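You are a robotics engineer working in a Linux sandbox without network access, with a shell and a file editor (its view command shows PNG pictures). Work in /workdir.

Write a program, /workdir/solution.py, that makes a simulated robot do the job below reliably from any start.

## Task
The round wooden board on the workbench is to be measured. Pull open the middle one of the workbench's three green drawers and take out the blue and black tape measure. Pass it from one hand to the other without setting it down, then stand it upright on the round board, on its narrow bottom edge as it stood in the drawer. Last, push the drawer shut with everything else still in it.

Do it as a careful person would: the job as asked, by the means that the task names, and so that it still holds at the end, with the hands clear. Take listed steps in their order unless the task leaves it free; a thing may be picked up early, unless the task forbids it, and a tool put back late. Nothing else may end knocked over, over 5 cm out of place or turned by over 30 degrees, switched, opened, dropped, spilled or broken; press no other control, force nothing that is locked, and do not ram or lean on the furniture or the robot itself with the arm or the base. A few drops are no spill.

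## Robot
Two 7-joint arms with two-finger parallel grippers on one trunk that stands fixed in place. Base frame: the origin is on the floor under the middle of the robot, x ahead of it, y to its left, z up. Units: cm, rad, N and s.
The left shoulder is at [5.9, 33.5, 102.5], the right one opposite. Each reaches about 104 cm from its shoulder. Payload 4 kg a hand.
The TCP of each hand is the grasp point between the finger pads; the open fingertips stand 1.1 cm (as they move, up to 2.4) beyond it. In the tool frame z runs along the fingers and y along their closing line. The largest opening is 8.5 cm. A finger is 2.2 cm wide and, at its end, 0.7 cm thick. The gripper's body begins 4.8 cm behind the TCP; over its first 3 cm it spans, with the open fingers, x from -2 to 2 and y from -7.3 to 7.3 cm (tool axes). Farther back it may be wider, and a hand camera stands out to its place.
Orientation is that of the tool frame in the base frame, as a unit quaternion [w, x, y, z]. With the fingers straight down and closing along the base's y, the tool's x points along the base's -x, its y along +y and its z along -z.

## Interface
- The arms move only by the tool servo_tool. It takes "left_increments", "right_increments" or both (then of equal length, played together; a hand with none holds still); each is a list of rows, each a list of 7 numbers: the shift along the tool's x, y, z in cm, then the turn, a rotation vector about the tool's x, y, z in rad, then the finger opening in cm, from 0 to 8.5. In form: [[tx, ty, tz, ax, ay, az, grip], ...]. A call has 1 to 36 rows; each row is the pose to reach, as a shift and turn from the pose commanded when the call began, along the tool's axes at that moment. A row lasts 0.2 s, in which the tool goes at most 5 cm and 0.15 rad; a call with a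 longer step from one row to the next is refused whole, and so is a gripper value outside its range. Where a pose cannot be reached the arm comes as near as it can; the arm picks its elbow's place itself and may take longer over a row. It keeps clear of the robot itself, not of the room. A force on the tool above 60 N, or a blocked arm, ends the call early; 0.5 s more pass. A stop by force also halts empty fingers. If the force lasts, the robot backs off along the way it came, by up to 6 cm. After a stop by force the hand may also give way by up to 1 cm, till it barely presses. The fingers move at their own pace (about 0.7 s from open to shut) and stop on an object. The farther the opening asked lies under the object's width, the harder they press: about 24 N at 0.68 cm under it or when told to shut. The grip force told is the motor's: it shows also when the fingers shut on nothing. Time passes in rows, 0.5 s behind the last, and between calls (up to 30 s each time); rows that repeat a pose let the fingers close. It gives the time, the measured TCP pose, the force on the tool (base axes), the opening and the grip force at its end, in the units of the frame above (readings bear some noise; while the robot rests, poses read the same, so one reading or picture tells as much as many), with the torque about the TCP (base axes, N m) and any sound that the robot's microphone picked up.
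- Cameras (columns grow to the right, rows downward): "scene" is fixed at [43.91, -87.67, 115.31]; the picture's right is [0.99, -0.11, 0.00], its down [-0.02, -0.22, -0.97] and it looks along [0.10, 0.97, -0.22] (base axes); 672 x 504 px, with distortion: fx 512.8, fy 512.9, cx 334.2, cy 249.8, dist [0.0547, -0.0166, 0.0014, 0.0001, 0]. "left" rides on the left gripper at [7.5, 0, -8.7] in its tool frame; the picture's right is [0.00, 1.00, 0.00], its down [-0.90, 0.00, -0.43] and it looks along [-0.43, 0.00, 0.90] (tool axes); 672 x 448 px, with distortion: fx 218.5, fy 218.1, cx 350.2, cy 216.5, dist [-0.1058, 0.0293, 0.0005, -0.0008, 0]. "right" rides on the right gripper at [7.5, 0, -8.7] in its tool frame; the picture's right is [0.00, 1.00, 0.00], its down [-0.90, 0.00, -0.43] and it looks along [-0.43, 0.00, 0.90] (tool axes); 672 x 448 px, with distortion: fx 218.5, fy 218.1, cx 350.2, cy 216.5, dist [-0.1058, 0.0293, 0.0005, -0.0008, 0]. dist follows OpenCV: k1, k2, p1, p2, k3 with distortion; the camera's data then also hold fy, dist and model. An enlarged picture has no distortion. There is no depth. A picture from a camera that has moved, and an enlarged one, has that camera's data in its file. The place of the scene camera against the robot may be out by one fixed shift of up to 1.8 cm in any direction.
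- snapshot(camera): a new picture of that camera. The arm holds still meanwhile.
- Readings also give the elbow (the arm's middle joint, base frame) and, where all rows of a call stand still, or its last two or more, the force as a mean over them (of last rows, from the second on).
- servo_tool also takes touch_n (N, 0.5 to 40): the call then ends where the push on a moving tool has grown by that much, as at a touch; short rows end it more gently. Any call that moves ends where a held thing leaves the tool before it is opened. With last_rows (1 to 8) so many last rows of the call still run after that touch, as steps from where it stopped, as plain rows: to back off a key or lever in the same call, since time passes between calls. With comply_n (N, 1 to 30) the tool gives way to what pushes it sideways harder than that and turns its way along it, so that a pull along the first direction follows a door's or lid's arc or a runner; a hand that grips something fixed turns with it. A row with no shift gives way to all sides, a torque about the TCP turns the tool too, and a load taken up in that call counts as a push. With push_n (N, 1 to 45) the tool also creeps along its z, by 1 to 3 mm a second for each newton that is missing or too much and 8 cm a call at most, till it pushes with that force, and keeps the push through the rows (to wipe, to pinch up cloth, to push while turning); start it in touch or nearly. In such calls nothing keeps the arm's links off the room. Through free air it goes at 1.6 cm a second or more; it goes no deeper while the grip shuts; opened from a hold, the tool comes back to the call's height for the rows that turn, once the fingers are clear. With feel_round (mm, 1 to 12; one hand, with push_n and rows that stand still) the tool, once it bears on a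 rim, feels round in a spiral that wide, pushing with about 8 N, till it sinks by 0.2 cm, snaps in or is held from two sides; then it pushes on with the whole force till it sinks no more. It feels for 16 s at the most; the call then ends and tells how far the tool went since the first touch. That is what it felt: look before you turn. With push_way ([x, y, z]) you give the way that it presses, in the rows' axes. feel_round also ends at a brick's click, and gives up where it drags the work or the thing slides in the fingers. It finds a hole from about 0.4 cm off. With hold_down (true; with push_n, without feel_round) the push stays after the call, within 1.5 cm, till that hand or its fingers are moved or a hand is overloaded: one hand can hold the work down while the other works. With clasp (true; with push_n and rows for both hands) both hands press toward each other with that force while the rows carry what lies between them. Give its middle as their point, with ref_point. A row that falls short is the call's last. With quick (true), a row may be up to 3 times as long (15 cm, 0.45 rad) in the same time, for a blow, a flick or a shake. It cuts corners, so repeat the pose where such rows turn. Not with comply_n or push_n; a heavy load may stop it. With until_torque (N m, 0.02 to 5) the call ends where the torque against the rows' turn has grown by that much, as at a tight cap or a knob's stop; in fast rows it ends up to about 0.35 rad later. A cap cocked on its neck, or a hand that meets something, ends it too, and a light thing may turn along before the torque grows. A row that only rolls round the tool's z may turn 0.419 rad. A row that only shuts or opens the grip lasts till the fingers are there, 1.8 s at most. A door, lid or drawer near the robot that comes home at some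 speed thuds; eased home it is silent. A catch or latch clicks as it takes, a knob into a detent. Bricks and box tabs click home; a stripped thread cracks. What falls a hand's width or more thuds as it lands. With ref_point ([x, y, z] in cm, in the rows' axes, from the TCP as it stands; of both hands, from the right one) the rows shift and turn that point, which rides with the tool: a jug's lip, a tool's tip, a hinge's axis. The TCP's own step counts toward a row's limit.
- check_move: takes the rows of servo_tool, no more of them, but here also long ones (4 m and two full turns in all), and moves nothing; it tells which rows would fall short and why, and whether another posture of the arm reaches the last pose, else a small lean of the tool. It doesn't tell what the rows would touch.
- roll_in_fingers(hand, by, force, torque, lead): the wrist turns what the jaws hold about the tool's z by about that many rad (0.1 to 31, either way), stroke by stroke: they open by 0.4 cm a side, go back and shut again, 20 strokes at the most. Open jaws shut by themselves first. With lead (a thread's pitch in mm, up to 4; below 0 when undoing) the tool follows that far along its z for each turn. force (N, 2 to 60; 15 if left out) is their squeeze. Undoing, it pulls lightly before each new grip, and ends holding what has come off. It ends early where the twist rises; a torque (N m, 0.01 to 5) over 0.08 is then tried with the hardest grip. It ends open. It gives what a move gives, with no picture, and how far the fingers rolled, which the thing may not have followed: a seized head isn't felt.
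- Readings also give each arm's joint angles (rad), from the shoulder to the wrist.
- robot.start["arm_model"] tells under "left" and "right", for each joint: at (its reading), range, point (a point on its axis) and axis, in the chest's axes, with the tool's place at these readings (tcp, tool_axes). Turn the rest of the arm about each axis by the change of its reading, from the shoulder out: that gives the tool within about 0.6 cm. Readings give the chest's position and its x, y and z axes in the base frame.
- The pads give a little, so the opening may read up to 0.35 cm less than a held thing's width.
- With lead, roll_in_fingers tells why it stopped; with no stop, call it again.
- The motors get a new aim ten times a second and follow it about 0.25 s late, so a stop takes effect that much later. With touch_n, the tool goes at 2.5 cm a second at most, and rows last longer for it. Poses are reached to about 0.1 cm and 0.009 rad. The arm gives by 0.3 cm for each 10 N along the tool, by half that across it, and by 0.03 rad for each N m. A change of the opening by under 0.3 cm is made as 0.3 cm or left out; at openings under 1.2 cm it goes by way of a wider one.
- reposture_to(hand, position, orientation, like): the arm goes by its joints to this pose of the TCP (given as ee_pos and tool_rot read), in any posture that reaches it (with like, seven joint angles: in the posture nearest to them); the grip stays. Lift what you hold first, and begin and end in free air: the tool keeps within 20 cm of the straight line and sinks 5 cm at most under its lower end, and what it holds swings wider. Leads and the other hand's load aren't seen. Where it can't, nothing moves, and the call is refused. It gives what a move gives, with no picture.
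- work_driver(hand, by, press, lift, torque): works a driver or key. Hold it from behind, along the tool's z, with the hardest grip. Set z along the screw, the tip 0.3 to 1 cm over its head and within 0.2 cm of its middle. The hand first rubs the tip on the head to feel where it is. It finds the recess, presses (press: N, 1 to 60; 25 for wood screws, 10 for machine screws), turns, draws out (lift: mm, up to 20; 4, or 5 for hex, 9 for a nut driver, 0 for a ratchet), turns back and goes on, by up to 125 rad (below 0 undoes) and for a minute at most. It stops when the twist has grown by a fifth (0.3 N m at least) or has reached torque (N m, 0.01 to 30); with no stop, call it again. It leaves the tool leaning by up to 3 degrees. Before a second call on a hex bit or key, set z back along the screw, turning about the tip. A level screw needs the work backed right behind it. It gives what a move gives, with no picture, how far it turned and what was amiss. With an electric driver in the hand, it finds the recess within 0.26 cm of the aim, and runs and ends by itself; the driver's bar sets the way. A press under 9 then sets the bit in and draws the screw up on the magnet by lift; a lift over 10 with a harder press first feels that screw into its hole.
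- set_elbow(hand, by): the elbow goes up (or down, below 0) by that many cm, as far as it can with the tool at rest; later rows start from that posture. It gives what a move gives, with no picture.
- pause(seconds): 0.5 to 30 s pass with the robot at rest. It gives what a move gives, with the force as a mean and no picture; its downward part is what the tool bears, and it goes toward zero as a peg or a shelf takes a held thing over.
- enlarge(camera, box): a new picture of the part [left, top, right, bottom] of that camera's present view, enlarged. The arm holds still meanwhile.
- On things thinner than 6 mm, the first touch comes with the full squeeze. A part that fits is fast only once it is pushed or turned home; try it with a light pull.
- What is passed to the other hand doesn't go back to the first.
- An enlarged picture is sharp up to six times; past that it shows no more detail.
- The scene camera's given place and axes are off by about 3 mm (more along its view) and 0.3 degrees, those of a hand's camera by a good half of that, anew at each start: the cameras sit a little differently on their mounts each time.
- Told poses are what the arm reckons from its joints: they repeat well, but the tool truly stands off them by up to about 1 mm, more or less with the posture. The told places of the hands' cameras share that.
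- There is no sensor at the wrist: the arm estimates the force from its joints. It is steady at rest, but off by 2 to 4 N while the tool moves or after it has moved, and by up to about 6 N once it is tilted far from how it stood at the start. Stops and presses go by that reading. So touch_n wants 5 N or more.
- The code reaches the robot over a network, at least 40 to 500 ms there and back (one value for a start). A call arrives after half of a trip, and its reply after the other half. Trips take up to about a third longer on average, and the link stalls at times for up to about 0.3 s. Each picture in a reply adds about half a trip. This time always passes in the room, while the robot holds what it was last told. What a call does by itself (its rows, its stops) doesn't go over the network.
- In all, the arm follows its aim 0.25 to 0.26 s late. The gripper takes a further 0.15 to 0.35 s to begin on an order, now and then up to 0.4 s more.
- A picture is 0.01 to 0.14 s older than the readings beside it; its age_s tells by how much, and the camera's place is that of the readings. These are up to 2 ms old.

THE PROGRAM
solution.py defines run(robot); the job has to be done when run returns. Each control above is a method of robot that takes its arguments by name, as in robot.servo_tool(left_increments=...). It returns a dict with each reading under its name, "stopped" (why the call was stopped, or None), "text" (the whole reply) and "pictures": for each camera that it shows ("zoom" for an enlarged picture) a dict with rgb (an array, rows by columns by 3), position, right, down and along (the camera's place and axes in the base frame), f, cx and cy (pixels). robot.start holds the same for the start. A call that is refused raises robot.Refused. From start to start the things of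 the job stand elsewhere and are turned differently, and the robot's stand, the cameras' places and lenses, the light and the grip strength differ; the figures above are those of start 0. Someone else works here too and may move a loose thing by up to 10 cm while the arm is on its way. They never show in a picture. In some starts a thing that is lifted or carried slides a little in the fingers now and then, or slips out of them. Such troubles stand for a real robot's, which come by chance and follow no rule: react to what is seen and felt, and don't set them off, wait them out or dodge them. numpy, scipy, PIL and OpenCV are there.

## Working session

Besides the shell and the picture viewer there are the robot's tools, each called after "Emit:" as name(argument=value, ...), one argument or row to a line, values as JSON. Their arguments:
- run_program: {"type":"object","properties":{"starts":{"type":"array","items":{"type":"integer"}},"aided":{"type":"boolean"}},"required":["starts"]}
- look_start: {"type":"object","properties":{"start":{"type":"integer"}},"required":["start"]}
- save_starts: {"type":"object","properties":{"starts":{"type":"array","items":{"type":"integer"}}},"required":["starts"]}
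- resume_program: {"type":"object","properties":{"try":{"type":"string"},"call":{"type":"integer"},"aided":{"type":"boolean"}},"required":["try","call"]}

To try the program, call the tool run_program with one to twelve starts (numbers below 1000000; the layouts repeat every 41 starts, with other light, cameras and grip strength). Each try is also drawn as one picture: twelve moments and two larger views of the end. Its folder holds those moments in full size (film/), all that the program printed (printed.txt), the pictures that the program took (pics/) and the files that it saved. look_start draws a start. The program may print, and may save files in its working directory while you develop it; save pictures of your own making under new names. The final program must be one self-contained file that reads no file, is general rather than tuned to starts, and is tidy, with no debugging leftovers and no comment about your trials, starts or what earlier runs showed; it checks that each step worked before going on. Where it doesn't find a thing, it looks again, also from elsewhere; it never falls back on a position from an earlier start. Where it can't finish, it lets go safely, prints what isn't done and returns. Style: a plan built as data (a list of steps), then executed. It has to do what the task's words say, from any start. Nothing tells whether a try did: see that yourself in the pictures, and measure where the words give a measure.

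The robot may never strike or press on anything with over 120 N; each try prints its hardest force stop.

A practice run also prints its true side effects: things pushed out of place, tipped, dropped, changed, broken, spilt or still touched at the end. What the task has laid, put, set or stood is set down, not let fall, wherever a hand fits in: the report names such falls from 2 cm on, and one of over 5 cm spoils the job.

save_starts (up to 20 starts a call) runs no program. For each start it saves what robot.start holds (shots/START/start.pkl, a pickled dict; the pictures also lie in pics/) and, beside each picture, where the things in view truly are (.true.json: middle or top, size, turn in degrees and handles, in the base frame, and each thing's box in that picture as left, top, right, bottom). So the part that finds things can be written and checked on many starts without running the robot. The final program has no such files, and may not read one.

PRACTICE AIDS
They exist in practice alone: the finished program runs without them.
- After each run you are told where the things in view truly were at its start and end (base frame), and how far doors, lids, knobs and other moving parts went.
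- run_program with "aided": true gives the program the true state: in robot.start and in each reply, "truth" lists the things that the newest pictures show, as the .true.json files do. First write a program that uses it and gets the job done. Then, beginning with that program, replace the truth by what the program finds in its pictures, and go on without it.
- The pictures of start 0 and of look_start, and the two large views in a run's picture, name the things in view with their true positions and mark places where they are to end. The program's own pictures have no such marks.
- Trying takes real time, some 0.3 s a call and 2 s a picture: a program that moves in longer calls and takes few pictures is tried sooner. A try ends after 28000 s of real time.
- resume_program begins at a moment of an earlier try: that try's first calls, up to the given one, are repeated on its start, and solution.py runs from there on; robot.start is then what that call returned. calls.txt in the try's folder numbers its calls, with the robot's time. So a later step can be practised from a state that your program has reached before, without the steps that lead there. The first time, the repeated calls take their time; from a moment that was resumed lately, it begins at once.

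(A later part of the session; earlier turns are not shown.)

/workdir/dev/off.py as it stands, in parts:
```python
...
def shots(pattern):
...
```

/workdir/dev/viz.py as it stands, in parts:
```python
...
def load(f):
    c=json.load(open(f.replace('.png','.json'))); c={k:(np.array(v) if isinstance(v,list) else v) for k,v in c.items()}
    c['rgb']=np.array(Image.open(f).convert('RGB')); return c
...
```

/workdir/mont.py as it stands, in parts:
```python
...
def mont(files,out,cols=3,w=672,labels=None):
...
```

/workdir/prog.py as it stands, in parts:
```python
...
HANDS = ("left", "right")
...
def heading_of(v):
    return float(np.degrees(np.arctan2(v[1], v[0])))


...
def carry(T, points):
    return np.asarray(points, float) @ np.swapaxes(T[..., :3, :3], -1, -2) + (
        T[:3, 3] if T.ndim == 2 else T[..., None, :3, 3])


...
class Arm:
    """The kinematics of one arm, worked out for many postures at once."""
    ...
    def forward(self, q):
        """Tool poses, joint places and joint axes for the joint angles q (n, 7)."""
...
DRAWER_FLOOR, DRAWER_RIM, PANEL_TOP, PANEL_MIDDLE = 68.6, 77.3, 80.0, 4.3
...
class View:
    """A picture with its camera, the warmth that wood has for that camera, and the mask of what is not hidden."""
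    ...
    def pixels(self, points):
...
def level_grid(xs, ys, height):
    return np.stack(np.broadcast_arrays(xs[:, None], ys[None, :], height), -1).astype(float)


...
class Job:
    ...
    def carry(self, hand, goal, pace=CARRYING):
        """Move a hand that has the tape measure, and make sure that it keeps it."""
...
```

Emit:
run_program(
  starts=[3,33,20,10,14,26],
  aided=true,
)

```text
start 3: the program ran to its end; ended at 375 s after 134 calls; force stops 0; side effects: none; picture: runs/026_start3/film.png
truly, at the start (base frame, cm): measuring drawer middle [71.9, -2.0, 71.5], slid to 0.0 (shut 0.0, open 32.0); cherry cheese board middle [90.4, -17.9, 86.0], turned 5.0 degrees
truly, at the end (base frame, cm): measuring drawer middle [71.9, -2.0, 71.5], slid to 0.0 (shut 0.0, open 32.0); tape measure middle [90.8, -17.7, 90.3], turned -155.0 degrees; cherry cheese board middle [90.4, -17.9, 86.0], turned 5.0 degrees; tool rest middle [55.4, 78.4, 103.6], turned to -0.0 degrees (shut -30.0, open 10.0)
truly, parts that move: measuring drawer slides from 0 (shut) to 320 (open) mm: 0 at the start, 0 to 225.4 on the way, 0 at the end; abrasives drawer slides from 0 (shut) to 320 (open) mm: 0 at the start, 0 to 0 on the way, 0 at the end; calliper leg turns from 0 (shut) to 70 (open) degrees: 0 at the start, 0 to 0 on the way, 0 at the end; finishes cupboard door turns from 0 (shut) to 105 (open) degrees: 0 at the start, 0 to 0 on the way, 0 at the end; tool rest turns from -30 (shut) to 10 (open) degrees: -0 at the start, -0 to -0 on the way, -0 at the end; rest clamp lever turns from 0 (shut) to 70 (open) degrees: 0 at the start, 0 to 0 on the way, 0 at the end; base clamp lever turns from 0 (shut) to 60 (open) degrees: 0 at the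 start, 0 to 0 on the way, 0 at the end; lathe parts drawer slides from 0 (shut) to 320 (open) mm: 0 at the start, 0 to 0 on the way, 0 at the end
[27 79s] INJECT [('take', 2, 70)] at [-9.    8.13 93.  ]
[28 82s] serv left left hand out of reach, approached as far as the arm can: row 10 (row 10: joint 4 at its end (1 is at the shoulder); short by 0.5 cm and 0.157 rad)
[29 84s] serv left heard: thud
take the tape measure out: the tape measure slipped from the left hand
Done.

start 33: the program ran to its end; ended at 181 s after 68 calls; force stops 0; side effects: none; picture: runs/026_start33/film.png
truly, at the start (base frame, cm): measuring drawer middle [76.9, 13.0, 71.5], slid to 0.0 (shut 0.0, open 32.0); cherry cheese board middle [93.6, -3.0, 86.0], turned 81.0 degrees
truly, at the end (base frame, cm): measuring drawer middle [76.9, 13.0, 71.5], slid to 0.0 (shut 0.0, open 32.0); tape measure middle [94.0, -3.1, 90.3], turned 5.0 degrees; cherry cheese board middle [93.6, -3.0, 86.0], turned 81.0 degrees; red-capped centre marker middle [30.5, 95.2, 107.2], turned 0.0 degrees; hex key middle [33.5, 95.6, 97.4], turned 0.0 degrees; steel drift pin middle [29.2, 93.4, 93.2], turned 0.0 degrees; speed dial middle [26.0, 98.6, 117.5], turned to 54.0 degrees (shut 0.0, open 270.0); rest clamp lever middle [63.3, 87.2, 95.0], turned to 0.0 degrees (shut 0.0, open 70.0); tool rest middle [60.4, 93.3, 103.6], turned to -0.0 degrees (shut -30.0, open 10.0); belt door middle [16.8, 97.4, 103.0], turned to 0.0 degrees (shut 0.0, open 85.0)
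truly, parts that move: measuring drawer slides from 0 (shut) to 320 (open) mm: 0 at the start, 0 to 274.5 on the way, 0 at the end; lathe parts drawer slides from 0 (shut) to 320 (open) mm: 0 at the start, 0 to 0 on the way, 0 at the end; belt door turns from 0 (shut) to 85 (open) degrees: 0 at the start, 0 to 0 on the way, 0 at the end; speed dial turns from 0 (shut) to 270 (open) degrees: 54 at the start, 54 to 54 on the way, 54 at the end; direction switch turns from 0 (shut) to 90 (open) degrees: 0 at the start, 0 to 0 on the way, 0 at the end; lathe spindle turns from 0 (shut) to 360 (open) degrees: -0 at the start, -0 to -0 on the way, -0 at the end; calliper leg turns from 0 (shut) to 70 (open) degrees: 0 at the start, 0 to 0 on the way, 0 at the end; abrasives drawer slides from 0 (shut) to 320 (open) mm: 0 at the start, 0 to 0 on the way, 0 at the end
[40 105s] INJECT [('stan', 1, 70)] at [26.53 -5.4  93.  ]
Done.

start 20: the program ran to its end; ended at 407 s after 163 calls; force stops 0; side effects: none; picture: runs/026_start20/film.png
truly, at the start (base frame, cm): measuring drawer middle [76.9, 3.0, 71.5], slid to 0.0 (shut 0.0, open 32.0); cherry cheese board middle [77.6, -13.2, 86.0], turned 60.0 degrees
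truly, at the end (base frame, cm): measuring drawer middle [76.9, 3.0, 71.5], slid to -0.0 (shut 0.0, open 32.0); tape measure middle [77.4, -13.1, 90.3], turned 117.0 degrees; cherry cheese board middle [77.6, -13.2, 86.0], turned 60.0 degrees; rest clamp lever middle [63.3, 77.2, 95.0], turned to 0.0 degrees (shut 0.0, open 70.0); red-capped centre marker middle [30.5, 85.2, 107.2], turned 0.0 degrees; hook magnet middle [34.0, 86.6, 107.7], turned 0.0 degrees; tool rest middle [60.4, 83.4, 103.6], turned to -0.0 degrees (shut -30.0, open 10.0); hex key middle [33.5, 85.6, 97.4], turned 0.0 degrees; steel drift pin middle [29.2, 83.4, 93.2], turned 0.0 degrees
truly, parts that move: measuring drawer slides from 0 (shut) to 320 (open) mm: 0 at the start, 0 to 275.1 on the way, -0 at the end; lathe parts drawer slides from 0 (shut) to 320 (open) mm: 0 at the start, 0 to 0 on the way, 0 at the end; calliper leg turns from 0 (shut) to 70 (open) degrees: 0 at the start, 0 to 0 on the way, 0 at the end; abrasives drawer slides from 0 (shut) to 320 (open) mm: 0 at the start, 0 to 0 on the way, 0 at the end; finishes cupboard door turns from 0 (shut) to 105 (open) degrees: 0 at the start, 0 to 0 on the way, 0 at the end; belt door turns from 0 (shut) to 85 (open) degrees: 0 at the start, 0 to 0 on the way, 0 at the end; tool rest turns from -30 (shut) to 10 (open) degrees: -0 at the start, -0 to -0 on the way, -0 at the end; rest clamp lever turns from 0 (shut) to 70 (open) degrees: 0 at the start, 0 to 0 on the way, 0 at the end
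[23 65s] serv left stopped in row 11 (left hand): the held thing left the tool; the commanded pose is now the measured one
take the tape measure out: the tape measure slipped from the left hand
[48 122s] serv left stopped in row 10 (left hand): the force on the tool changed by as much as was asked; the commanded pose now lies on the row's line, as far along as the tool got
take the tape measure out: the fingers missed the tape measure
[60 147s] serv left stopped in row 10 (left hand): the force on the tool changed by as much as was asked; the commanded pose now lies on the row's line, as far along as the tool got
take the tape measure out: the fingers missed the tape measure
[72 172s] serv left stopped in row 10 (left hand): the force on the tool changed by as much as was asked; the commanded pose now lies on the row's line, as far along as the tool got
take the tape measure out: the fingers missed the tape measure
[84 198s] serv left stopped in row 11 (left hand): the force on the tool changed by as much as was asked; the commanded pose now lies on the row's line, as far along as the tool got
take the tape measure out: the fingers missed the tape measure
[132 317s] INJECT [('stan', 1, 70)] at [12.48 -3.44 93.  ]
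Done.

start 10: the program ran to its end; ended at 226 s after 80 calls; force stops 0; side effects: none; picture: runs/026_start10/film.png
truly, at the start (base frame, cm): measuring drawer middle [76.9, 13.0, 71.5], slid to 0.0 (shut 0.0, open 32.0); cherry cheese board middle [92.1, 1.2, 86.0], turned -1.0 degrees
truly, at the end (base frame, cm): measuring drawer middle [76.7, 13.0, 71.5], slid to 0.14 (shut 0.0, open 32.0); tape measure middle [91.9, 1.3, 90.3], turned -6.0 degrees; cherry cheese board middle [92.1, 1.2, 86.0], turned -1.0 degrees; belt door middle [16.8, 97.4, 103.0], turned to 0.0 degrees (shut 0.0, open 85.0); red-capped centre marker middle [30.5, 95.2, 107.2], turned 0.0 degrees; speed dial middle [26.0, 98.6, 117.5], turned to 54.0 degrees (shut 0.0, open 270.0); hook magnet middle [34.0, 96.6, 107.7], turned 0.0 degrees; steel drift pin middle [29.2, 93.4, 93.2], turned 0.0 degrees; hex key middle [33.5, 95.6, 97.4], turned 0.0 degrees; lathe spindle middle [15.1, 110.0, 108.0], turned to -0.0 degrees (shut 0.0, open 360.0)
truly, parts that move: measuring drawer slides from 0 (shut) to 320 (open) mm: 0 at the start, 0 to 272 on the way, 1.4 at the end; lathe parts drawer slides from 0 (shut) to 320 (open) mm: 0 at the start, 0 to 0 on the way, 0 at the end; belt door turns from 0 (shut) to 85 (open) degrees: 0 at the start, 0 to 0 on the way, 0 at the end; speed dial turns from 0 (shut) to 270 (open) degrees: 54 at the start, 54 to 54 on the way, 54 at the end; belt tension lever turns from 0 (shut) to 22 (open) degrees: -0 at the start, -0 to -0 on the way, -0 at the end; lathe spindle turns from 0 (shut) to 360 (open) degrees: -0 at the start, -0 to -0 on the way, -0 at the end; tool rest turns from -30 (shut) to 10 (open) degrees: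 -0 at the start, -0 to -0 on the way, -0 at the end; calliper leg turns from 0 (shut) to 70 (open) degrees: 0 at the start, 0 to 0 on the way, 0 at the end
[42 113s] INJECT [('stan', 2, 70)] at [ 35.6 -11.4  93. ]
stand it on the round board: the tape measure did not come to rest where it should
Done.

start 14: the program ran to its end; ended at 261 s after 107 calls; force stops 0; side effects: none; picture: runs/026_start14/film.png
truly, at the start (base frame, cm): measuring drawer middle [95.4, 0.8, 71.5], slid to 0.0 (shut 0.0, open 32.0); cherry cheese board middle [92.5, -19.1, 86.0], turned 36.0 degrees; hand brush middle [69.0, -39.2, 88.9], turned 47.0 degrees; lathe parts drawer middle [69.1, -25.5, 71.5], slid to 0.0 (shut 0.0, open 32.0)
truly, at the end (base frame, cm): measuring drawer middle [95.4, 0.8, 71.5], slid to 0.0 (shut 0.0, open 32.0); tape measure middle [92.4, -18.9, 90.3], turned 159.0 degrees; cherry cheese board middle [92.5, -19.1, 86.0], turned 36.0 degrees; hand brush middle [69.0, -39.2, 88.9], turned 47.0 degrees
truly, parts that move: measuring drawer slides from 0 (shut) to 320 (open) mm: 0 at the start, 0 to 294.5 on the way, 0 at the end; lathe parts drawer slides from 0 (shut) to 320 (open) mm: 0 at the start, 0 to 0 on the way, 0 at the end; calliper leg turns from 0 (shut) to 70 (open) degrees: 0 at the start, 0 to 0 on the way, 0 at the end
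[29 75s] INJECT [('pass', 1, 0)] at [ 10. -12.  93.]
pass it to the other hand: the tape measure slipped from the left hand
Done.

start 26: the program ran to its end; ended at 199 s after 69 calls; force stops 0; side effects: none; picture: runs/026_start26/film.png
truly, at the start (base frame, cm): 
truly, at the end (base frame, cm): measuring drawer middle [59.3, 49.4, 71.5], slid to -0.0 (shut 0.0, open 32.0); tape measure middle [70.7, 48.1, 90.3], turned -2.0 degrees; cherry cheese board middle [71.1, 48.4, 86.0], turned -51.0 degrees; rest clamp lever middle [-2.8, 92.3, 95.0], turned to 0.0 degrees (shut 0.0, open 70.0); tool rest middle [-9.1, 94.6, 103.6], turned to -0.0 degrees (shut -30.0, open 10.0); sanding pad middle [30.0, 96.1, 88.3], turned to -0.0 degrees (shut 0.0, open 360.0); base clamp lever middle [-1.7, 90.6, 80.6], turned to 0.0 degrees (shut 0.0, open 60.0); hook magnet middle [-30.1, 78.2, 107.7], turned 45.0 degrees; abrasives drawer middle [33.0, 75.7, 71.5], slid to 0.0 (shut 0.0, open 32.0); red-capped centre marker middle [-31.6, 74.8, 107.2], turned 45.0 degrees; hex key middle [-29.8, 77.2, 97.4], turned 45.0 degrees; angle drill middle [46.9, 94.8, 88.3], turned 143.0 degrees
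truly, parts that move: measuring drawer slides from 0 (shut) to 320 (open) mm: 225.4 at the start, -0 to 225.4 on the way, -0 at the end; rest clamp lever turns from 0 (shut) to 70 (open) degrees: 0 at the start, 0 to 0 on the way, 0 at the end; tool rest turns from -30 (shut) to 10 (open) degrees: -0 at the start, -0 to -0 on the way, -0 at the end; sanding pad turns from 0 (shut) to 360 (open) degrees: -0 at the start, -0 to -0 on the way, -0 at the end; base clamp lever turns from 0 (shut) to 60 (open) degrees: 0 at the start, 0 to 0 on the way, 0 at the end; abrasives drawer slides from 0 (shut) to 320 (open) mm: 0 at the start, 0 to 0 on the way, 0 at the end; calliper leg turns from 0 (shut) to 70 (open) degrees: 0 at the start, 0 to 0 on the way, 0 at the end; lathe parts drawer slides from 0 (shut) to 320 (open) mm: 0 at the start, 0 to 0 on the way, 0 at the end
Done.
```

```bash
cd /workdir; grep -v "^    \|==" runs/026_start20/log.txt | cut -c1-200; grep "^    " runs/026_start20/log.txt | sed -n 14,45p | cut -c1-130
```

```text
[2 3s] see_board True 0.5 [ 77.28 -13.28  87.  ] err [0.32 0.08]
[15 39s] see_drawer True s=27.30 err [-0.06 -0.37]
[15 39s] see_tape [13.69  7.36 72.  ] -20 up=1 err [ 0.13 -0.02 -0.1 ] yaw -1 tilt 0/1
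[18 51s] see_tape [13.77  7.2  72.  ] -17 up=1 err [ 0.   0.1 -0.1] yaw 2 tilt 0/1
[23 65s] serv left stopped in row 11 (left hand): the held thing left the tool; the commanded pose is now the measured one
[30 77s] see_board False 0.4 [ 77.28 -13.28  87.  ] err [0.32 0.08]
[30 77s] see_tape [13.85  3.52 70.2 ] -20 up=0 err [0.3  0.   0.02] yaw 5 tilt 90/90
[33 95s] serv left stopped in row 25 (left hand): the force on the tool changed by as much as was asked; the commanded pose now lies on the row's line, as far along as the tool got
[42 106s] see_board False 0.4 [ 77.28 -13.28  87.  ] err [0.32 0.08]
[42 106s] see_tape [14.29  3.41 70.2 ] -18 up=0 err [0.26 0.   0.03] yaw -0 tilt 90/90
[45 115s] see_tape [14.26  3.43 70.2 ] -15 up=0 err [0.29 0.   0.06] yaw 3 tilt 90/90
[48 122s] serv left stopped in row 10 (left hand): the force on the tool changed by as much as was asked; the commanded pose now lies on the row's line, as far along as the tool got
[54 131s] see_board False 0.4 [ 77.28 -13.28  87.  ] err [0.32 0.08]
[54 131s] see_tape [14.36  3.44 70.2 ] -14 up=0 err [0.2  0.   0.09] yaw 3 tilt 90/90
[57 140s] see_tape [14.31  3.43 70.2 ] -16 up=0 err [0.24 0.   0.06] yaw 2 tilt 90/90
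[60 147s] serv left stopped in row 10 (left hand): the force on the tool changed by as much as was asked; the commanded pose now lies on the row's line, as far along as the tool got
[66 156s] see_board False 0.4 [ 77.28 -13.28  87.  ] err [0.32 0.08]
[66 156s] see_tape [14.31  3.48 70.2 ] -16 up=0 err [0.26 0.   0.11] yaw 2 tilt 90/90
[69 166s] see_tape [14.27  3.4  70.2 ] -16 up=0 err [0.27 0.   0.03] yaw 2 tilt 90/90
[72 172s] serv left stopped in row 10 (left hand): the force on the tool changed by as much as was asked; the commanded pose now lies on the row's line, as far along as the tool got
[78 182s] see_board False 0.4 [ 77.28 -13.28  87.  ] err [0.32 0.08]
[78 182s] see_tape [14.34  3.39 70.2 ] -15 up=0 err [0.21 0.   0.04] yaw 3 tilt 90/90
[81 191s] see_tape [14.28  3.41 70.2 ] -18 up=0 err [0.27 0.   0.03] yaw -1 tilt 90/90
[84 198s] serv left stopped in row 11 (left hand): the force on the tool changed by as much as was asked; the commanded pose now lies on the row's line, as far along as the tool got
[90 207s] see_board False 0.4 [ 77.28 -13.28  87.  ] err [0.32 0.08]
[90 207s] see_tape [14.3   3.46 70.2 ] -14 up=0 err [0.25 0.   0.1 ] yaw 4 tilt 90/90
[93 216s] see_tape [14.28  3.4  70.2 ] -18 up=0 err [0.26 0.   0.02] yaw 0 tilt 90/90
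[103 245s] serv left stopped in row 6 (left hand): the force on the tool changed by as much as was asked; the commanded pose now lies on the row's line, as far along as the tool got
[108 252s] see_board True 0.4 [ 76.89 -12.48  87.  ] 
[108 252s] see_tape [35.1   5.28 88.4 ] 6 up=1 
[113 272s] see_tape [35.13  5.08 88.4 ] 6 up=1 
[123 294s] see_hold moved [0.19 0.05 4.01]  prior 
[132 317s] INJECT [('stan', 1, 70)] at [12.48 -3.44 93.  ]
[138 329s] see_board True 0.15 [ 77.28 -12.88  87.  ] 
[140 333s] see_board True 0.04 [ 77.28 -12.88  87.  ] err [ 0.32 -0.32]
[140 333s] see_hold moved [ 0.13 -0.27 -4.35] err [-0.08  0.01  0.06] yaw -1 tilt 4/5 prior err [ 0.04  0.01 -0.21] yaw -1 tilt 0/5
[142 342s] serv left stopped in row 29 (left hand): the force on the tool changed by as much as was asked; the commanded pose now lies on the row's line, as far along as the tool got
[147 350s] see_board True 0.4 [ 77.28 -12.88  87.  ] 
[147 350s] see_tape [ 48.47 -15.96  90.4 ] 118 up=1 
[156 385s] serv right heard: thud
    16 serv l p=[43.53 10.32 95.76] w=8.52,8.52 G=0.0 F=[-1.  -1.6  0.1] q=[ 0.5   0.57 -0.02  1.4  -0.03  1.43 -0.16]
    17 serv l p=[43.62 10.3  82.68] w=8.52,8.52 G=0.1 F=[-1.2 -0.8  0.6] q=[ 0.5   0.74 -0.02  1.56 -0.03  1.1  -0.15]
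    19 serv l p=[43.71 10.18 82.88] w=5.04,8.52 G=0.1 F=[-0.8  1.   1.7] q=[ 0.5   0.74 -0.01  1.55 -0.05  1.1  -0.18]
    20 serv l p=[43.74 10.17 78.83] w=5.04,8.52 G=0.1 F=[-1.2  0.2  1.4] q=[ 0.49  0.81 -0.02  1.58 -0.05  1.01 -0.18]
    21 serv l p=[43.74 10.15 74.76] w=5.04,8.52 G=0.0 F=[-2.5 -0.5  2.3] q=[ 0.49  0.88 -0.02  1.59 -0.05  0.93 -0.17]
    22 serv l p=[43.78 10.18 74.81] w=3.2,8.52 G=21.8 F=[-0.2  0.2  0.8] q=[ 0.5   0.88 -0.01  1.6  -0.05  0.92 -0.18]
    23 serv l p=[43.68 10.17 82.68] w=0.0,8.52 G=15.4 F=[-1.  -1.8  0.6] q=[ 0.5   0.74 -0.02  1.57 -0.04  1.09 -0.19]
    24 serv l p=[43.68 10.17 82.68] w=0.0,8.52 G=15.9 F=[-1.  -1.9  0.2] q=[ 0.5   0.74 -0.02  1.57 -0.04  1.09 -0.19]
    25 serv l p=[43.68 10.17 82.68] w=0.0,8.52 G=15.7 F=[-1.2 -1.9  0.2] q=[ 0.5   0.74 -0.02  1.57 -0.04  1.09 -0.19]
    26 serv l p=[43.65 10.19 88.69] w=0.0,8.52 G=15.9 F=[-1.   0.3 -0.6] q=[ 0.5   0.65 -0.02  1.51 -0.04  1.24 -0.19]
    27 serv l p=[36.94 10.22 92.66] w=0.0,8.52 G=15.5 F=[ 0.4 -0.8 -1.4] q=[ 0.04  0.44 -0.81  1.87  0.38  0.99  2.13]
    28 serv l p=[36.97 10.19 92.69] w=8.52,8.52 G=0.0 F=[ 0.1 -1.1 -0.5] q=[ 0.04  0.44 -0.81  1.87  0.38  0.99  2.13]
    31 serv l p=[42.82  6.81 96.93] w=8.52,8.52 G=0.0 F=[-2.6  0.8 -0.3] q=[ 0.11  0.53 -0.79  1.57  0.4   1.21  2.16]
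    32 serv l p=[42.73  6.71 76.57] w=3.04,8.52 G=0.0 F=[-0.6 -0.5  1.9] q=[ 0.26  0.81 -0.55  1.83  0.65  0.68  1.95]
    33 serv l p=[42.72  6.76 74.12] w=3.0,8.52 G=0.0 F=[-1.   0.6  1.4] q=[ 0.28  0.86 -0.52  1.83  0.68  0.64  1.93]
    34 serv l p=[43.18  6.82 74.09] w=3.04,8.52 G=0.2 F=[-3.7  0.2  6.4] q=[ 0.28  0.87 -0.52  1.82  0.68  0.64  1.94]
    35 serv l p=[43.3   6.82 74.09] w=3.08,8.52 G=0.6 F=[-2.5  1.1  9.9] q=[ 0.29  0.86 -0.49  1.82  0.66  0.63  1.85]
    36 serv l p=[43.33  6.85 74.09] w=3.08,8.52 G=1.4 F=[-0.8  2.2  8.6] q=[ 0.31  0.85 -0.46  1.82  0.62  0.62  1.76]
    37 serv l p=[43.35  6.87 74.11] w=3.04,8.52 G=0.6 F=[0.  0.9 8.3] q=[ 0.33  0.84 -0.43  1.82  0.59  0.61  1.67]
    38 serv l p=[43.3   6.95 96.5 ] w=3.04,8.52 G=0.0 F=[-1.4 -0.4 -0.7] q=[ 0.17  0.5  -0.68  1.59  0.34  1.16  1.89]
    39 serv l p=[36.47  6.83 92.67] w=3.04,8.52 G=0.0 F=[-0.7 -0.1  0.2] q=[ 0.16  0.47 -0.78  1.82  0.39  1.01  2.05]
    40 serv l p=[36.5   6.84 92.69] w=8.52,8.52 G=0.0 F=[-0.9  0.2 -0.4] q=[ 0.16  0.47 -0.78  1.82  0.39  1.01  2.06]
    43 serv l p=[43.59  7.59 93.57] w=8.52,8.52 G=0.1 F=[-2.1 -0.4  0.7] q=[ 0.66  0.61 -0.29  1.5   0.53  1.35  0.77]
    44 serv l p=[43.58  7.72 78.74] w=8.52,8.52 G=0.1 F=[-0.5 -1.2  2.2] q=[ 0.7   0.84 -0.23  1.63  0.64  1.04  0.59]
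    46 serv l p=[43.52  7.66 78.79] w=8.52,8.52 G=0.0 F=[-0.4 -1.3  1. ] q=[ 0.7   0.84 -0.22  1.62  0.61  1.06  0.55]
    47 serv l p=[43.5   7.63 74.85] w=8.52,8.52 G=0.1 F=[-2.  -1.9  1.3] q=[ 0.71  0.92 -0.21  1.62  0.63  0.99  0.52]
    48 serv l p=[43.54  7.63 72.64] w=8.52,8.52 G=0.0 F=[-0.9 -0.7  1.5] q=[ 0.73  0.95 -0.18  1.63  0.66  0.93  0.48]
    49 serv l p=[43.56  7.62 72.69] w=8.52,8.52 G=0.1 F=[-1.4 -0.5  1.4] q=[ 0.72  0.96 -0.19  1.62  0.65  0.95  0.49]
    50 serv l p=[43.5   7.66 78.73] w=8.52,8.52 G=0.1 F=[-1.1 -0.7  0.5] q=[ 0.69  0.85 -0.23  1.61  0.61  1.06  0.57]
    51 serv l p=[43.61  7.56 93.66] w=8.52,8.52 G=0.1 F=[-1.5 -1.9 -0.7] q=[ 0.67  0.62 -0.29  1.49  0.53  1.36  0.76]
    52 serv l p=[36.9   7.61 92.62] w=8.52,8.52 G=0.0 F=[-0.4 -0.1  0.6] q=[ 0.13  0.47 -0.78  1.83  0.39  1.    2.08]
    55 serv l p=[43.57  7.61 93.65] w=8.52,8.52 G=0.1 F=[-1.3 -0.6  0.7] q=[ 0.67  0.62 -0.28  1.48  0.52  1.38  0.72]
```

```bash
cd /workdir; for s in 3 33 10; do echo == $s; grep -v "^    \|==" runs/026_start$s/log.txt | cut -c1-200 | sed -n '5,$p'; done; cat mont.py
```

```text
== 3
[27 79s] INJECT [('take', 2, 70)] at [-9.    8.13 93.  ]
[28 82s] serv left left hand out of reach, approached as far as the arm can: row 10 (row 10: joint 4 at its end (1 is at the shoulder); short by 0.5 cm and 0.157 rad)
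[29 84s] serv left heard: thud
[37 97s] see_board False 0.4 [ 90.39 -17.8   87.  ] err [ 0.01 -0.1 ]
[37 97s] see_tape [ 7.8   2.03 72.  ] -2 up=1 err [ 5.57 -1.38 -1.8 ] yaw 153 tilt 0/90
[42 116s] see_tape [13.46  0.54 70.2 ] -154 up=0 err [ 0.13 -0.   -0.02] yaw 1 tilt 90/90
[47 141s] serv right stopped in row 13 (right hand): the force on the tool changed by as much as was asked; the commanded pose now lies on the row's line, as far along as the tool got
[55 155s] see_board False 0.4 [ 90.39 -17.8   87.  ] err [ 0.01 -0.1 ]
[55 155s] see_tape [13.63  0.44 70.2 ] -153 up=0 err [ 0.25 -0.   -0.18] yaw 2 tilt 90/90
[58 171s] serv right stopped in row 24 (right hand): the force on the tool changed by as much as was asked; the commanded pose now lies on the row's line, as far along as the tool got
[66 184s] see_board False 0.4 [ 90.39 -17.8   87.  ] err [ 0.01 -0.1 ]
[66 184s] see_tape [13.87  0.47 70.2 ] -162 up=0 err [ 0.31 -0.   -0.13] yaw 1 tilt 90/90
[71 201s] see_tape [13.55  0.8  70.2 ] -165 up=0 err [ 0.1 -0.   0.3] yaw -2 tilt 90/90
[81 232s] serv right stopped in row 8 (right hand): the force on the tool changed by as much as was asked; the commanded pose now lies on the row's line, as far along as the tool got
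[86 240s] see_board True 0.4 [ 89.99 -17.8   87.  ] 
[86 240s] see_tape [30.17  5.31 88.4 ] -56 up=1 
[90 254s] see_tape [30.15  5.23 88.4 ] -55 up=1 
[100 276s] see_hold moved [ 0.17 -0.12  0.97]  prior 
[110 300s] see_board True 0.15 [ 90.39 -17.8   87.  ] 
[112 303s] see_board True 0.04 [ 90.39 -17.4   87.  ] err [ 0.01 -0.5 ]
[112 303s] see_hold moved [ 0.47  0.13 -1.19] err [-0.44  0.12 -0.55] yaw 0 tilt 1/1 prior err [ 0.04  0.12 -0.43] yaw 0 tilt 0/1
[114 311s] serv right stopped in row 24 (right hand): the force on the tool changed by as much as was asked; the commanded pose now lies on the row's line, as far along as the tool got
[119 319s] see_board True 0.4 [ 90.39 -17.8   87.  ] err [ 0.01 -0.1 ]
[119 319s] see_tape [ 61.74 -15.4   90.4 ] -154 up=1 err [-0.21  0.28 -0.1 ] yaw 1 tilt 0/1
[128 357s] serv left stopped in row 15 (left hand): the force on the tool changed by as much as was asked; the commanded pose now lies on the row's line, as far along as the tool got
== 33
[31 84s] see_hold moved [-0.13 -0.25  0.95]  prior 
[40 105s] INJECT [('stan', 1, 70)] at [26.53 -5.4  93.  ]
[46 116s] see_board True 0.15 [93.67 -3.11 87.  ] 
[48 120s] see_board True 0.04 [93.67 -2.71 87.  ] err [-0.07 -0.29]
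[48 120s] see_hold moved [-0.4  -0.39 -0.91] err [ 0.36 -0.06 -0.2 ] yaw 0 tilt 1/3 prior err [-0.04 -0.06 -0.58] yaw 0 tilt 0/3
[50 127s] serv right stopped in row 26 (right hand): the force on the tool changed by as much as was asked; the commanded pose now lies on the row's line, as far along as the tool got
[55 135s] see_board True 0.4 [93.67 -2.71 87.  ] err [-0.07 -0.29]
[55 135s] see_tape [ 65.16 -15.77  90.4 ] 4 up=1 err [-0.01 -0.2  -0.1 ] yaw -1 tilt 0/1
[63 166s] serv right heard: thud
[64 170s] serv right stopped in row 16 (right hand): the force on the tool changed by as much as was asked; the commanded pose now lies on the row's line, as far along as the tool got
== 10
[31 85s] see_hold moved [-0.14 -0.2  -2.73] err [ 0.12 -0.06  0.14] yaw 0 tilt 3/0 prior err [-0.03 -0.06 -0.05] yaw 0 tilt 0/0
[41 109s] see_board True 0.15 [91.84  1.31 87.  ] err [ 0.26 -0.11]
[42 113s] INJECT [('stan', 2, 70)] at [ 35.6 -11.4  93. ]
[48 124s] see_board True 0.04 [92.24  1.3  87.  ] err [-0.14 -0.1 ]
[48 124s] see_hold moved [ 0.03  0.1  -0.78] err [0.17 0.08 0.04] yaw 0 tilt 1/2 prior err [0.2  0.08 0.14] yaw 0 tilt 0/2
[56 147s] see_board True 0.15 [91.84  1.31 87.  ] err [ 0.26 -0.11]
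[58 149s] see_board True 0.04 [91.84  1.31 87.  ] err [ 0.26 -0.11]
[58 149s] see_hold moved [ 0.03 -0.05  0.69] err [0.15 0.02 0.13] yaw 1 tilt 1/4 prior err [0.19 0.02 0.08] yaw 1 tilt 0/4
[60 158s] serv left stopped in row 30 (left hand): the force on the tool changed by as much as was asked; the commanded pose now lies on the row's line, as far along as the tool got
[65 166s] see_board True 0.4 [91.84  1.31 87.  ] 
[65 166s] see_tape [ 62.56 -11.25  90.4 ] -5 up=1 
import sys
from PIL import Image, ImageDraw
def mont(files,out,cols=3,w=672,labels=None):
    ims=[Image.open(f).convert('RGB') if isinstance(f,str) else Image.fromarray(f) for f in files]
    ims=[im.resize((w,int(im.height*w/im.width)),Image.LANCZOS) for im in ims]
    h=max(i.height for i in ims)
    rows=(len(ims)+cols-1)//cols
    M=Image.new('RGB',(cols*w,rows*h))
    for k,im in enumerate(ims):
        if labels: ImageDraw.Draw(im).text((4,4),str(labels[k]),fill=(255,255,0))
        M.paste(im,((k%cols)*w,(k//cols)*h))
    M.save(out)
if __name__=='__main__':
    mont(sys.argv[4:],sys.argv[1],int(sys.argv[2]),int(sys.argv[3]),[f.replace('/pics','')[-40:] for f in sys.argv[4:]])
```

```bash
cd /workdir; ls runs/026_start20/pics | head -30; grep "^    " runs/026_start20/log.txt | sed -n '46,92p' | cut -c1-75 | awk 'NR%1==0' | grep -E " (59|60|71|72|83|84|9[4-9]) "
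```

```text
000_left.json
000_left.png
000_right.json
000_right.png
000_scene.json
000_scene.png
002_right.json
002_right.png
020_left.json
020_left.png
024_left.json
024_left.png
039_left.json
039_left.png
040_zoom.json
040_zoom.png
055_left.json
055_left.png
056_zoom.json
056_zoom.png
060_left.json
060_left.png
070_left.json
070_left.png
071_zoom.json
071_zoom.png
075_left.json
075_left.png
085_left.json
085_left.png
    59 serv l p=[43.52  7.6  74.68] w=8.52,8.52 G=0.1 F=[-1.8 -1.5  1.3] q=
    60 serv l p=[43.61  7.67 72.66] w=8.52,8.52 G=0.0 F=[-1.3 -0.4  2.5] q=
    71 serv l p=[43.52  7.64 74.67] w=8.52,8.52 G=0.1 F=[-0.5 -0.3  1.8] q=
    72 serv l p=[43.59  7.54 72.61] w=8.52,8.52 G=0.1 F=[-1.7  0.4  3.4] q=
    83 serv l p=[43.64  7.7  74.79] w=8.52,8.52 G=0.0 F=[-1.2 -0.6  2.4] q=
    84 serv l p=[43.67  7.64 72.57] w=8.52,8.52 G=0.0 F=[-2.4 -1.4  3. ] q=
    94 serv l p=[43.56  7.64 78.79] w=8.52,8.52 G=0.1 F=[-1.2 -0.2  0.7] q=
    95 serv l p=[43.61  7.61 74.77] w=8.52,8.52 G=0.0 F=[-1.8 -1.3  1.5] q=
    96 serv l p=[43.59  7.6  70.86] w=8.52,8.52 G=0.0 F=[-2.4 -0.4  3. ] q=
    97 serv l p=[43.58  7.6  70.88] w=7.2,8.52 G=21.9 F=[-1.5 -1.6  2.4] q=
    98 serv l p=[43.53  7.55 78.79] w=7.2,8.52 G=21.2 F=[-0.2 -0.9 -1.9] q=
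    99 serv l p=[43.55  7.76 93.67] w=7.2,8.52 G=21.9 F=[-1.1 -0.6 -3. ] q=
```

```bash
cd /workdir; cd runs/026_start20/pics; python3 /workdir/mont.py /workdir/m.png 2 800 039_left.png 055_left.png 060_left.png 075_left.png
```

```text
(no output)
```

View /workdir/m.png

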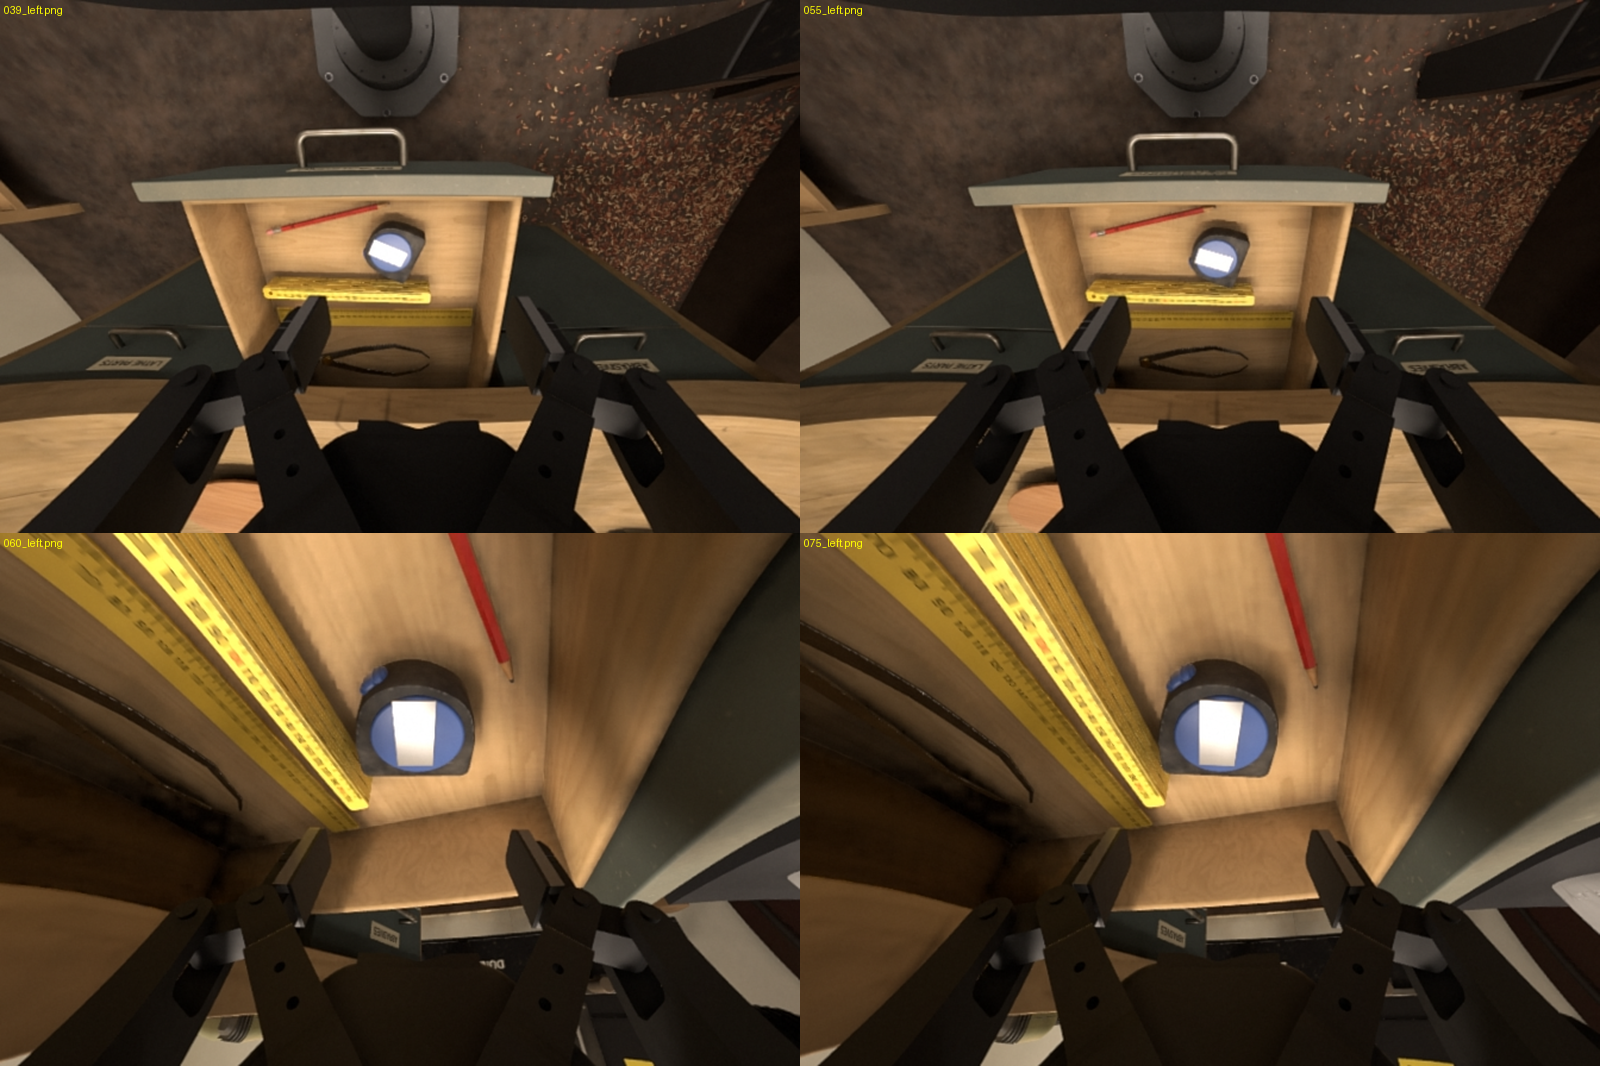

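```bash
cd /workdir; cat > t17.py <<'E'
import sys,re,pickle
sys.path[:0]=['/workdir']
from prog import *
np.set_printoptions(precision=2,suppress=True,linewidth=200)
run,i,a,b=sys.argv[1],int(sys.argv[2]),int(sys.argv[3]),int(sys.argv[4])
st=pickle.load(open(f'shots/{i%41}/start.pkl','rb')); arms={h[0]:Arm(st,h) for h in HANDS}
for l in open(f'runs/{run}_start{i}/log.txt'):
    m=re.match(r'    (\d+) \w+ (\w) p=(\[.*?\]) w=(\S+) G=(\S+) F=(\[.*?\]) q=\[(.*?)\]',l)
    if m and a<=int(m[1])<=b:
        T=arms[m[2]].forward(np.array([m[7].split()],float))[0][0]
        print(m[1],m[3],m[4],m[6],'yhead',round(heading_of(T[:3,1]),1),'z',T[:3,2],'y',T[2,1].round(3))
E
python3 t17.py 026 20 32 38; python3 t17.py 026 3 45 64; cd runs/026_start3/pics; ls | tr '\n' ' '
```

```text
32 [42.73  6.71 76.57] 3.04,8.52 [-0.6 -0.5  1.9] yhead 90.1 z [ 0.01 -0.   -1.  ] y -0.004
33 [42.72  6.76 74.12] 3.0,8.52 [-1.   0.6  1.4] yhead 89.9 z [-0.  0. -1.] y 0.0
34 [43.18  6.82 74.09] 3.04,8.52 [-3.7  0.2  6.4] yhead 89.5 z [-0. -0. -1.] y -0.002
35 [43.3   6.82 74.09] 3.08,8.52 [-2.5  1.1  9.9] yhead 96.1 z [ 0.  0. -1.] y 0.003
36 [43.33  6.85 74.09] 3.08,8.52 [-0.8  2.2  8.6] yhead 103.1 z [ 0.  0. -1.] y 0.003
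37 [43.35  6.87 74.11] 3.04,8.52 [0.  0.9 8.3] yhead 109.7 z [ 0.01  0.01 -1.  ] y 0.002
38 [43.3   6.95 96.5 ] 3.04,8.52 [-1.4 -0.4 -0.7] yhead 108.8 z [ 0.01 -0.   -1.  ] y -0.008
45 [42.07 -1.58 96.9 ] 8.52,8.52 [ 0.1 -0.3  1.2] yhead 90.4 z [ 0.01  0.   -1.  ] y 0.003
46 [42.19 -1.57 76.6 ] 8.52,2.99 [ 1.8 -2.   1.4] yhead 90.1 z [-0.01 -0.   -1.  ] y -0.002
47 [42.23 -1.6  75.24] 8.52,2.99 [0.6 3.6 1.7] yhead 90.8 z [-0.   -0.01 -1.  ] y -0.007
48 [43.06 -1.59 74.74] 8.52,2.99 [-1.9  2.   2. ] yhead 89.5 z [-0.   -0.01 -1.  ] y -0.006
49 [43.07 -1.51 74.21] 8.52,2.99 [0.  1.6 2.5] yhead 81.5 z [ 0. -0. -1.] y -0.004
50 [43.15 -1.61 74.22] 8.52,3.04 [1.1 1.3 9.5] yhead 72.9 z [-0. -0. -1.] y -0.004
51 [43.19 -1.62 74.21] 8.52,3.04 [-0.7 -1.5 12.9] yhead 64.6 z [ 0.  0. -1.] y 0.003
52 [43.17 -1.57 96.42] 8.52,2.99 [0.4 0.8 1. ] yhead 64.0 z [ 0. -0. -1.] y 0.001
53 [36.3  -1.57 92.67] 8.52,2.99 [1.5 0.3 0.8] yhead 90.1 z [ 0.01  0.01 -1.  ] y 0.007
54 [36.34 -1.57 92.69] 8.52,8.52 [1.8 0.4 0.6] yhead 90.1 z [ 0.01  0.01 -1.  ] y 0.007
56 [42.47 -1.65 96.95] 8.52,8.52 [ 2.1  0.4 -0.3] yhead 90.2 z [ 0. -0. -1.] y -0.001
57 [42.43 -1.61 76.51] 8.52,3.04 [0.5 2.2 3.9] yhead 90.1 z [-0.  0. -1.] y 0.002
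58 [42.45 -1.6  74.21] 8.52,3.04 [0.4 2.4 3.5] yhead 90.1 z [ 0.01  0.   -1.  ] y 0.003
59 [43.08 -1.69 74.22] 8.52,3.04 [-0.8 -0.1  4.8] yhead 90.4 z [ 0.  0. -1.] y 0.002
60 [43.25 -1.58 74.21] 8.52,3.08 [ 1.7 -2.3 10. ] yhead 81.3 z [ 0.01  0.   -1.  ] y 0.004
61 [43.26 -1.59 74.21] 8.52,3.08 [2.2 1.1 9. ] yhead 72.1 z [-0.    0.01 -1.  ] y 0.006
62 [43.29 -1.56 74.22] 8.52,3.08 [ 3.4 -0.2 12.3] yhead 63.5 z [ 0.01  0.01 -1.  ] y 0.01
63 [43.37 -1.55 96.42] 8.52,3.04 [1.7 1.6 1.4] yhead 63.1 z [-0.    0.01 -1.  ] y 0.004
64 [36.29 -1.65 92.7 ] 8.52,3.04 [1.5 1.7 2.8] yhead 89.4 z [-0. -0. -1.] y -0.002
000_left.json 000_left.png 000_right.json 000_right.png 000_scene.json 000_scene.png 004_right.json 004_right.png 023_left.json 023_left.png 030_left.json 030_left.png 051_left.json 051_left.png 058_left.json 058_left.png 075_right.json 075_right.png 089_right.json 089_right.png 095_right.json 095_right.png 113_right.json 113_right.png 118_left.json 118_left.png 129_right.json 129_right.png 130_left.json 130_left.png 141_right.json 141_right.png 143_right.json 143_right.png 151_right.json 151_right.png 
```

```bash
cd /workdir; python3 - <<'E'
import glob,pickle,json,sys,os,re
import numpy as np, cv2
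sys.path[:0]=['/workdir']
from prog import *
from mont import mont
from PIL import Image
ims=[];lab=[];seen=set()
for f in sorted(glob.glob('runs/*/shots.pkl'))[::-1]:
    d=os.path.dirname(f); i=int(d.split('start')[1])%41
    if i in seen: continue
    S=pickle.load(open(f,'rb')); pics=sorted(p for p in glob.glob(d+'/pics/*.png') if '/000_' not in p)
    if len(S)!=len(pics): continue
    for k,s in enumerate(S):
        if s['step'] and s['step'].startswith(('pull','open')) and k+1<len(S) and not S[k+1]['step'].startswith(('pull','open')):
            pic=dict(s['pic'],rgb=np.array(Image.open(pics[k]).convert('RGB'))); v=View(pic,s['cam'],None)
            D=S[k+1]['known']['drawer']
            G=carry(D,level_grid(np.arange(34,3,-.14),np.arange(18,-18,-.14),DRAWER_FLOOR+1))
            px=np.nan_to_num(v.pixels(G)).astype(np.float32)
            ims.append(cv2.remap(pic['rgb'],px[...,0],px[...,1],cv2.INTER_LINEAR)); lab.append(i); seen.add(i); break
o=np.argsort(lab); mont([ims[k] for k in o],'m.png',7,257,[lab[k] for k in o]); print(len(ims))
E
```

```text
38
```

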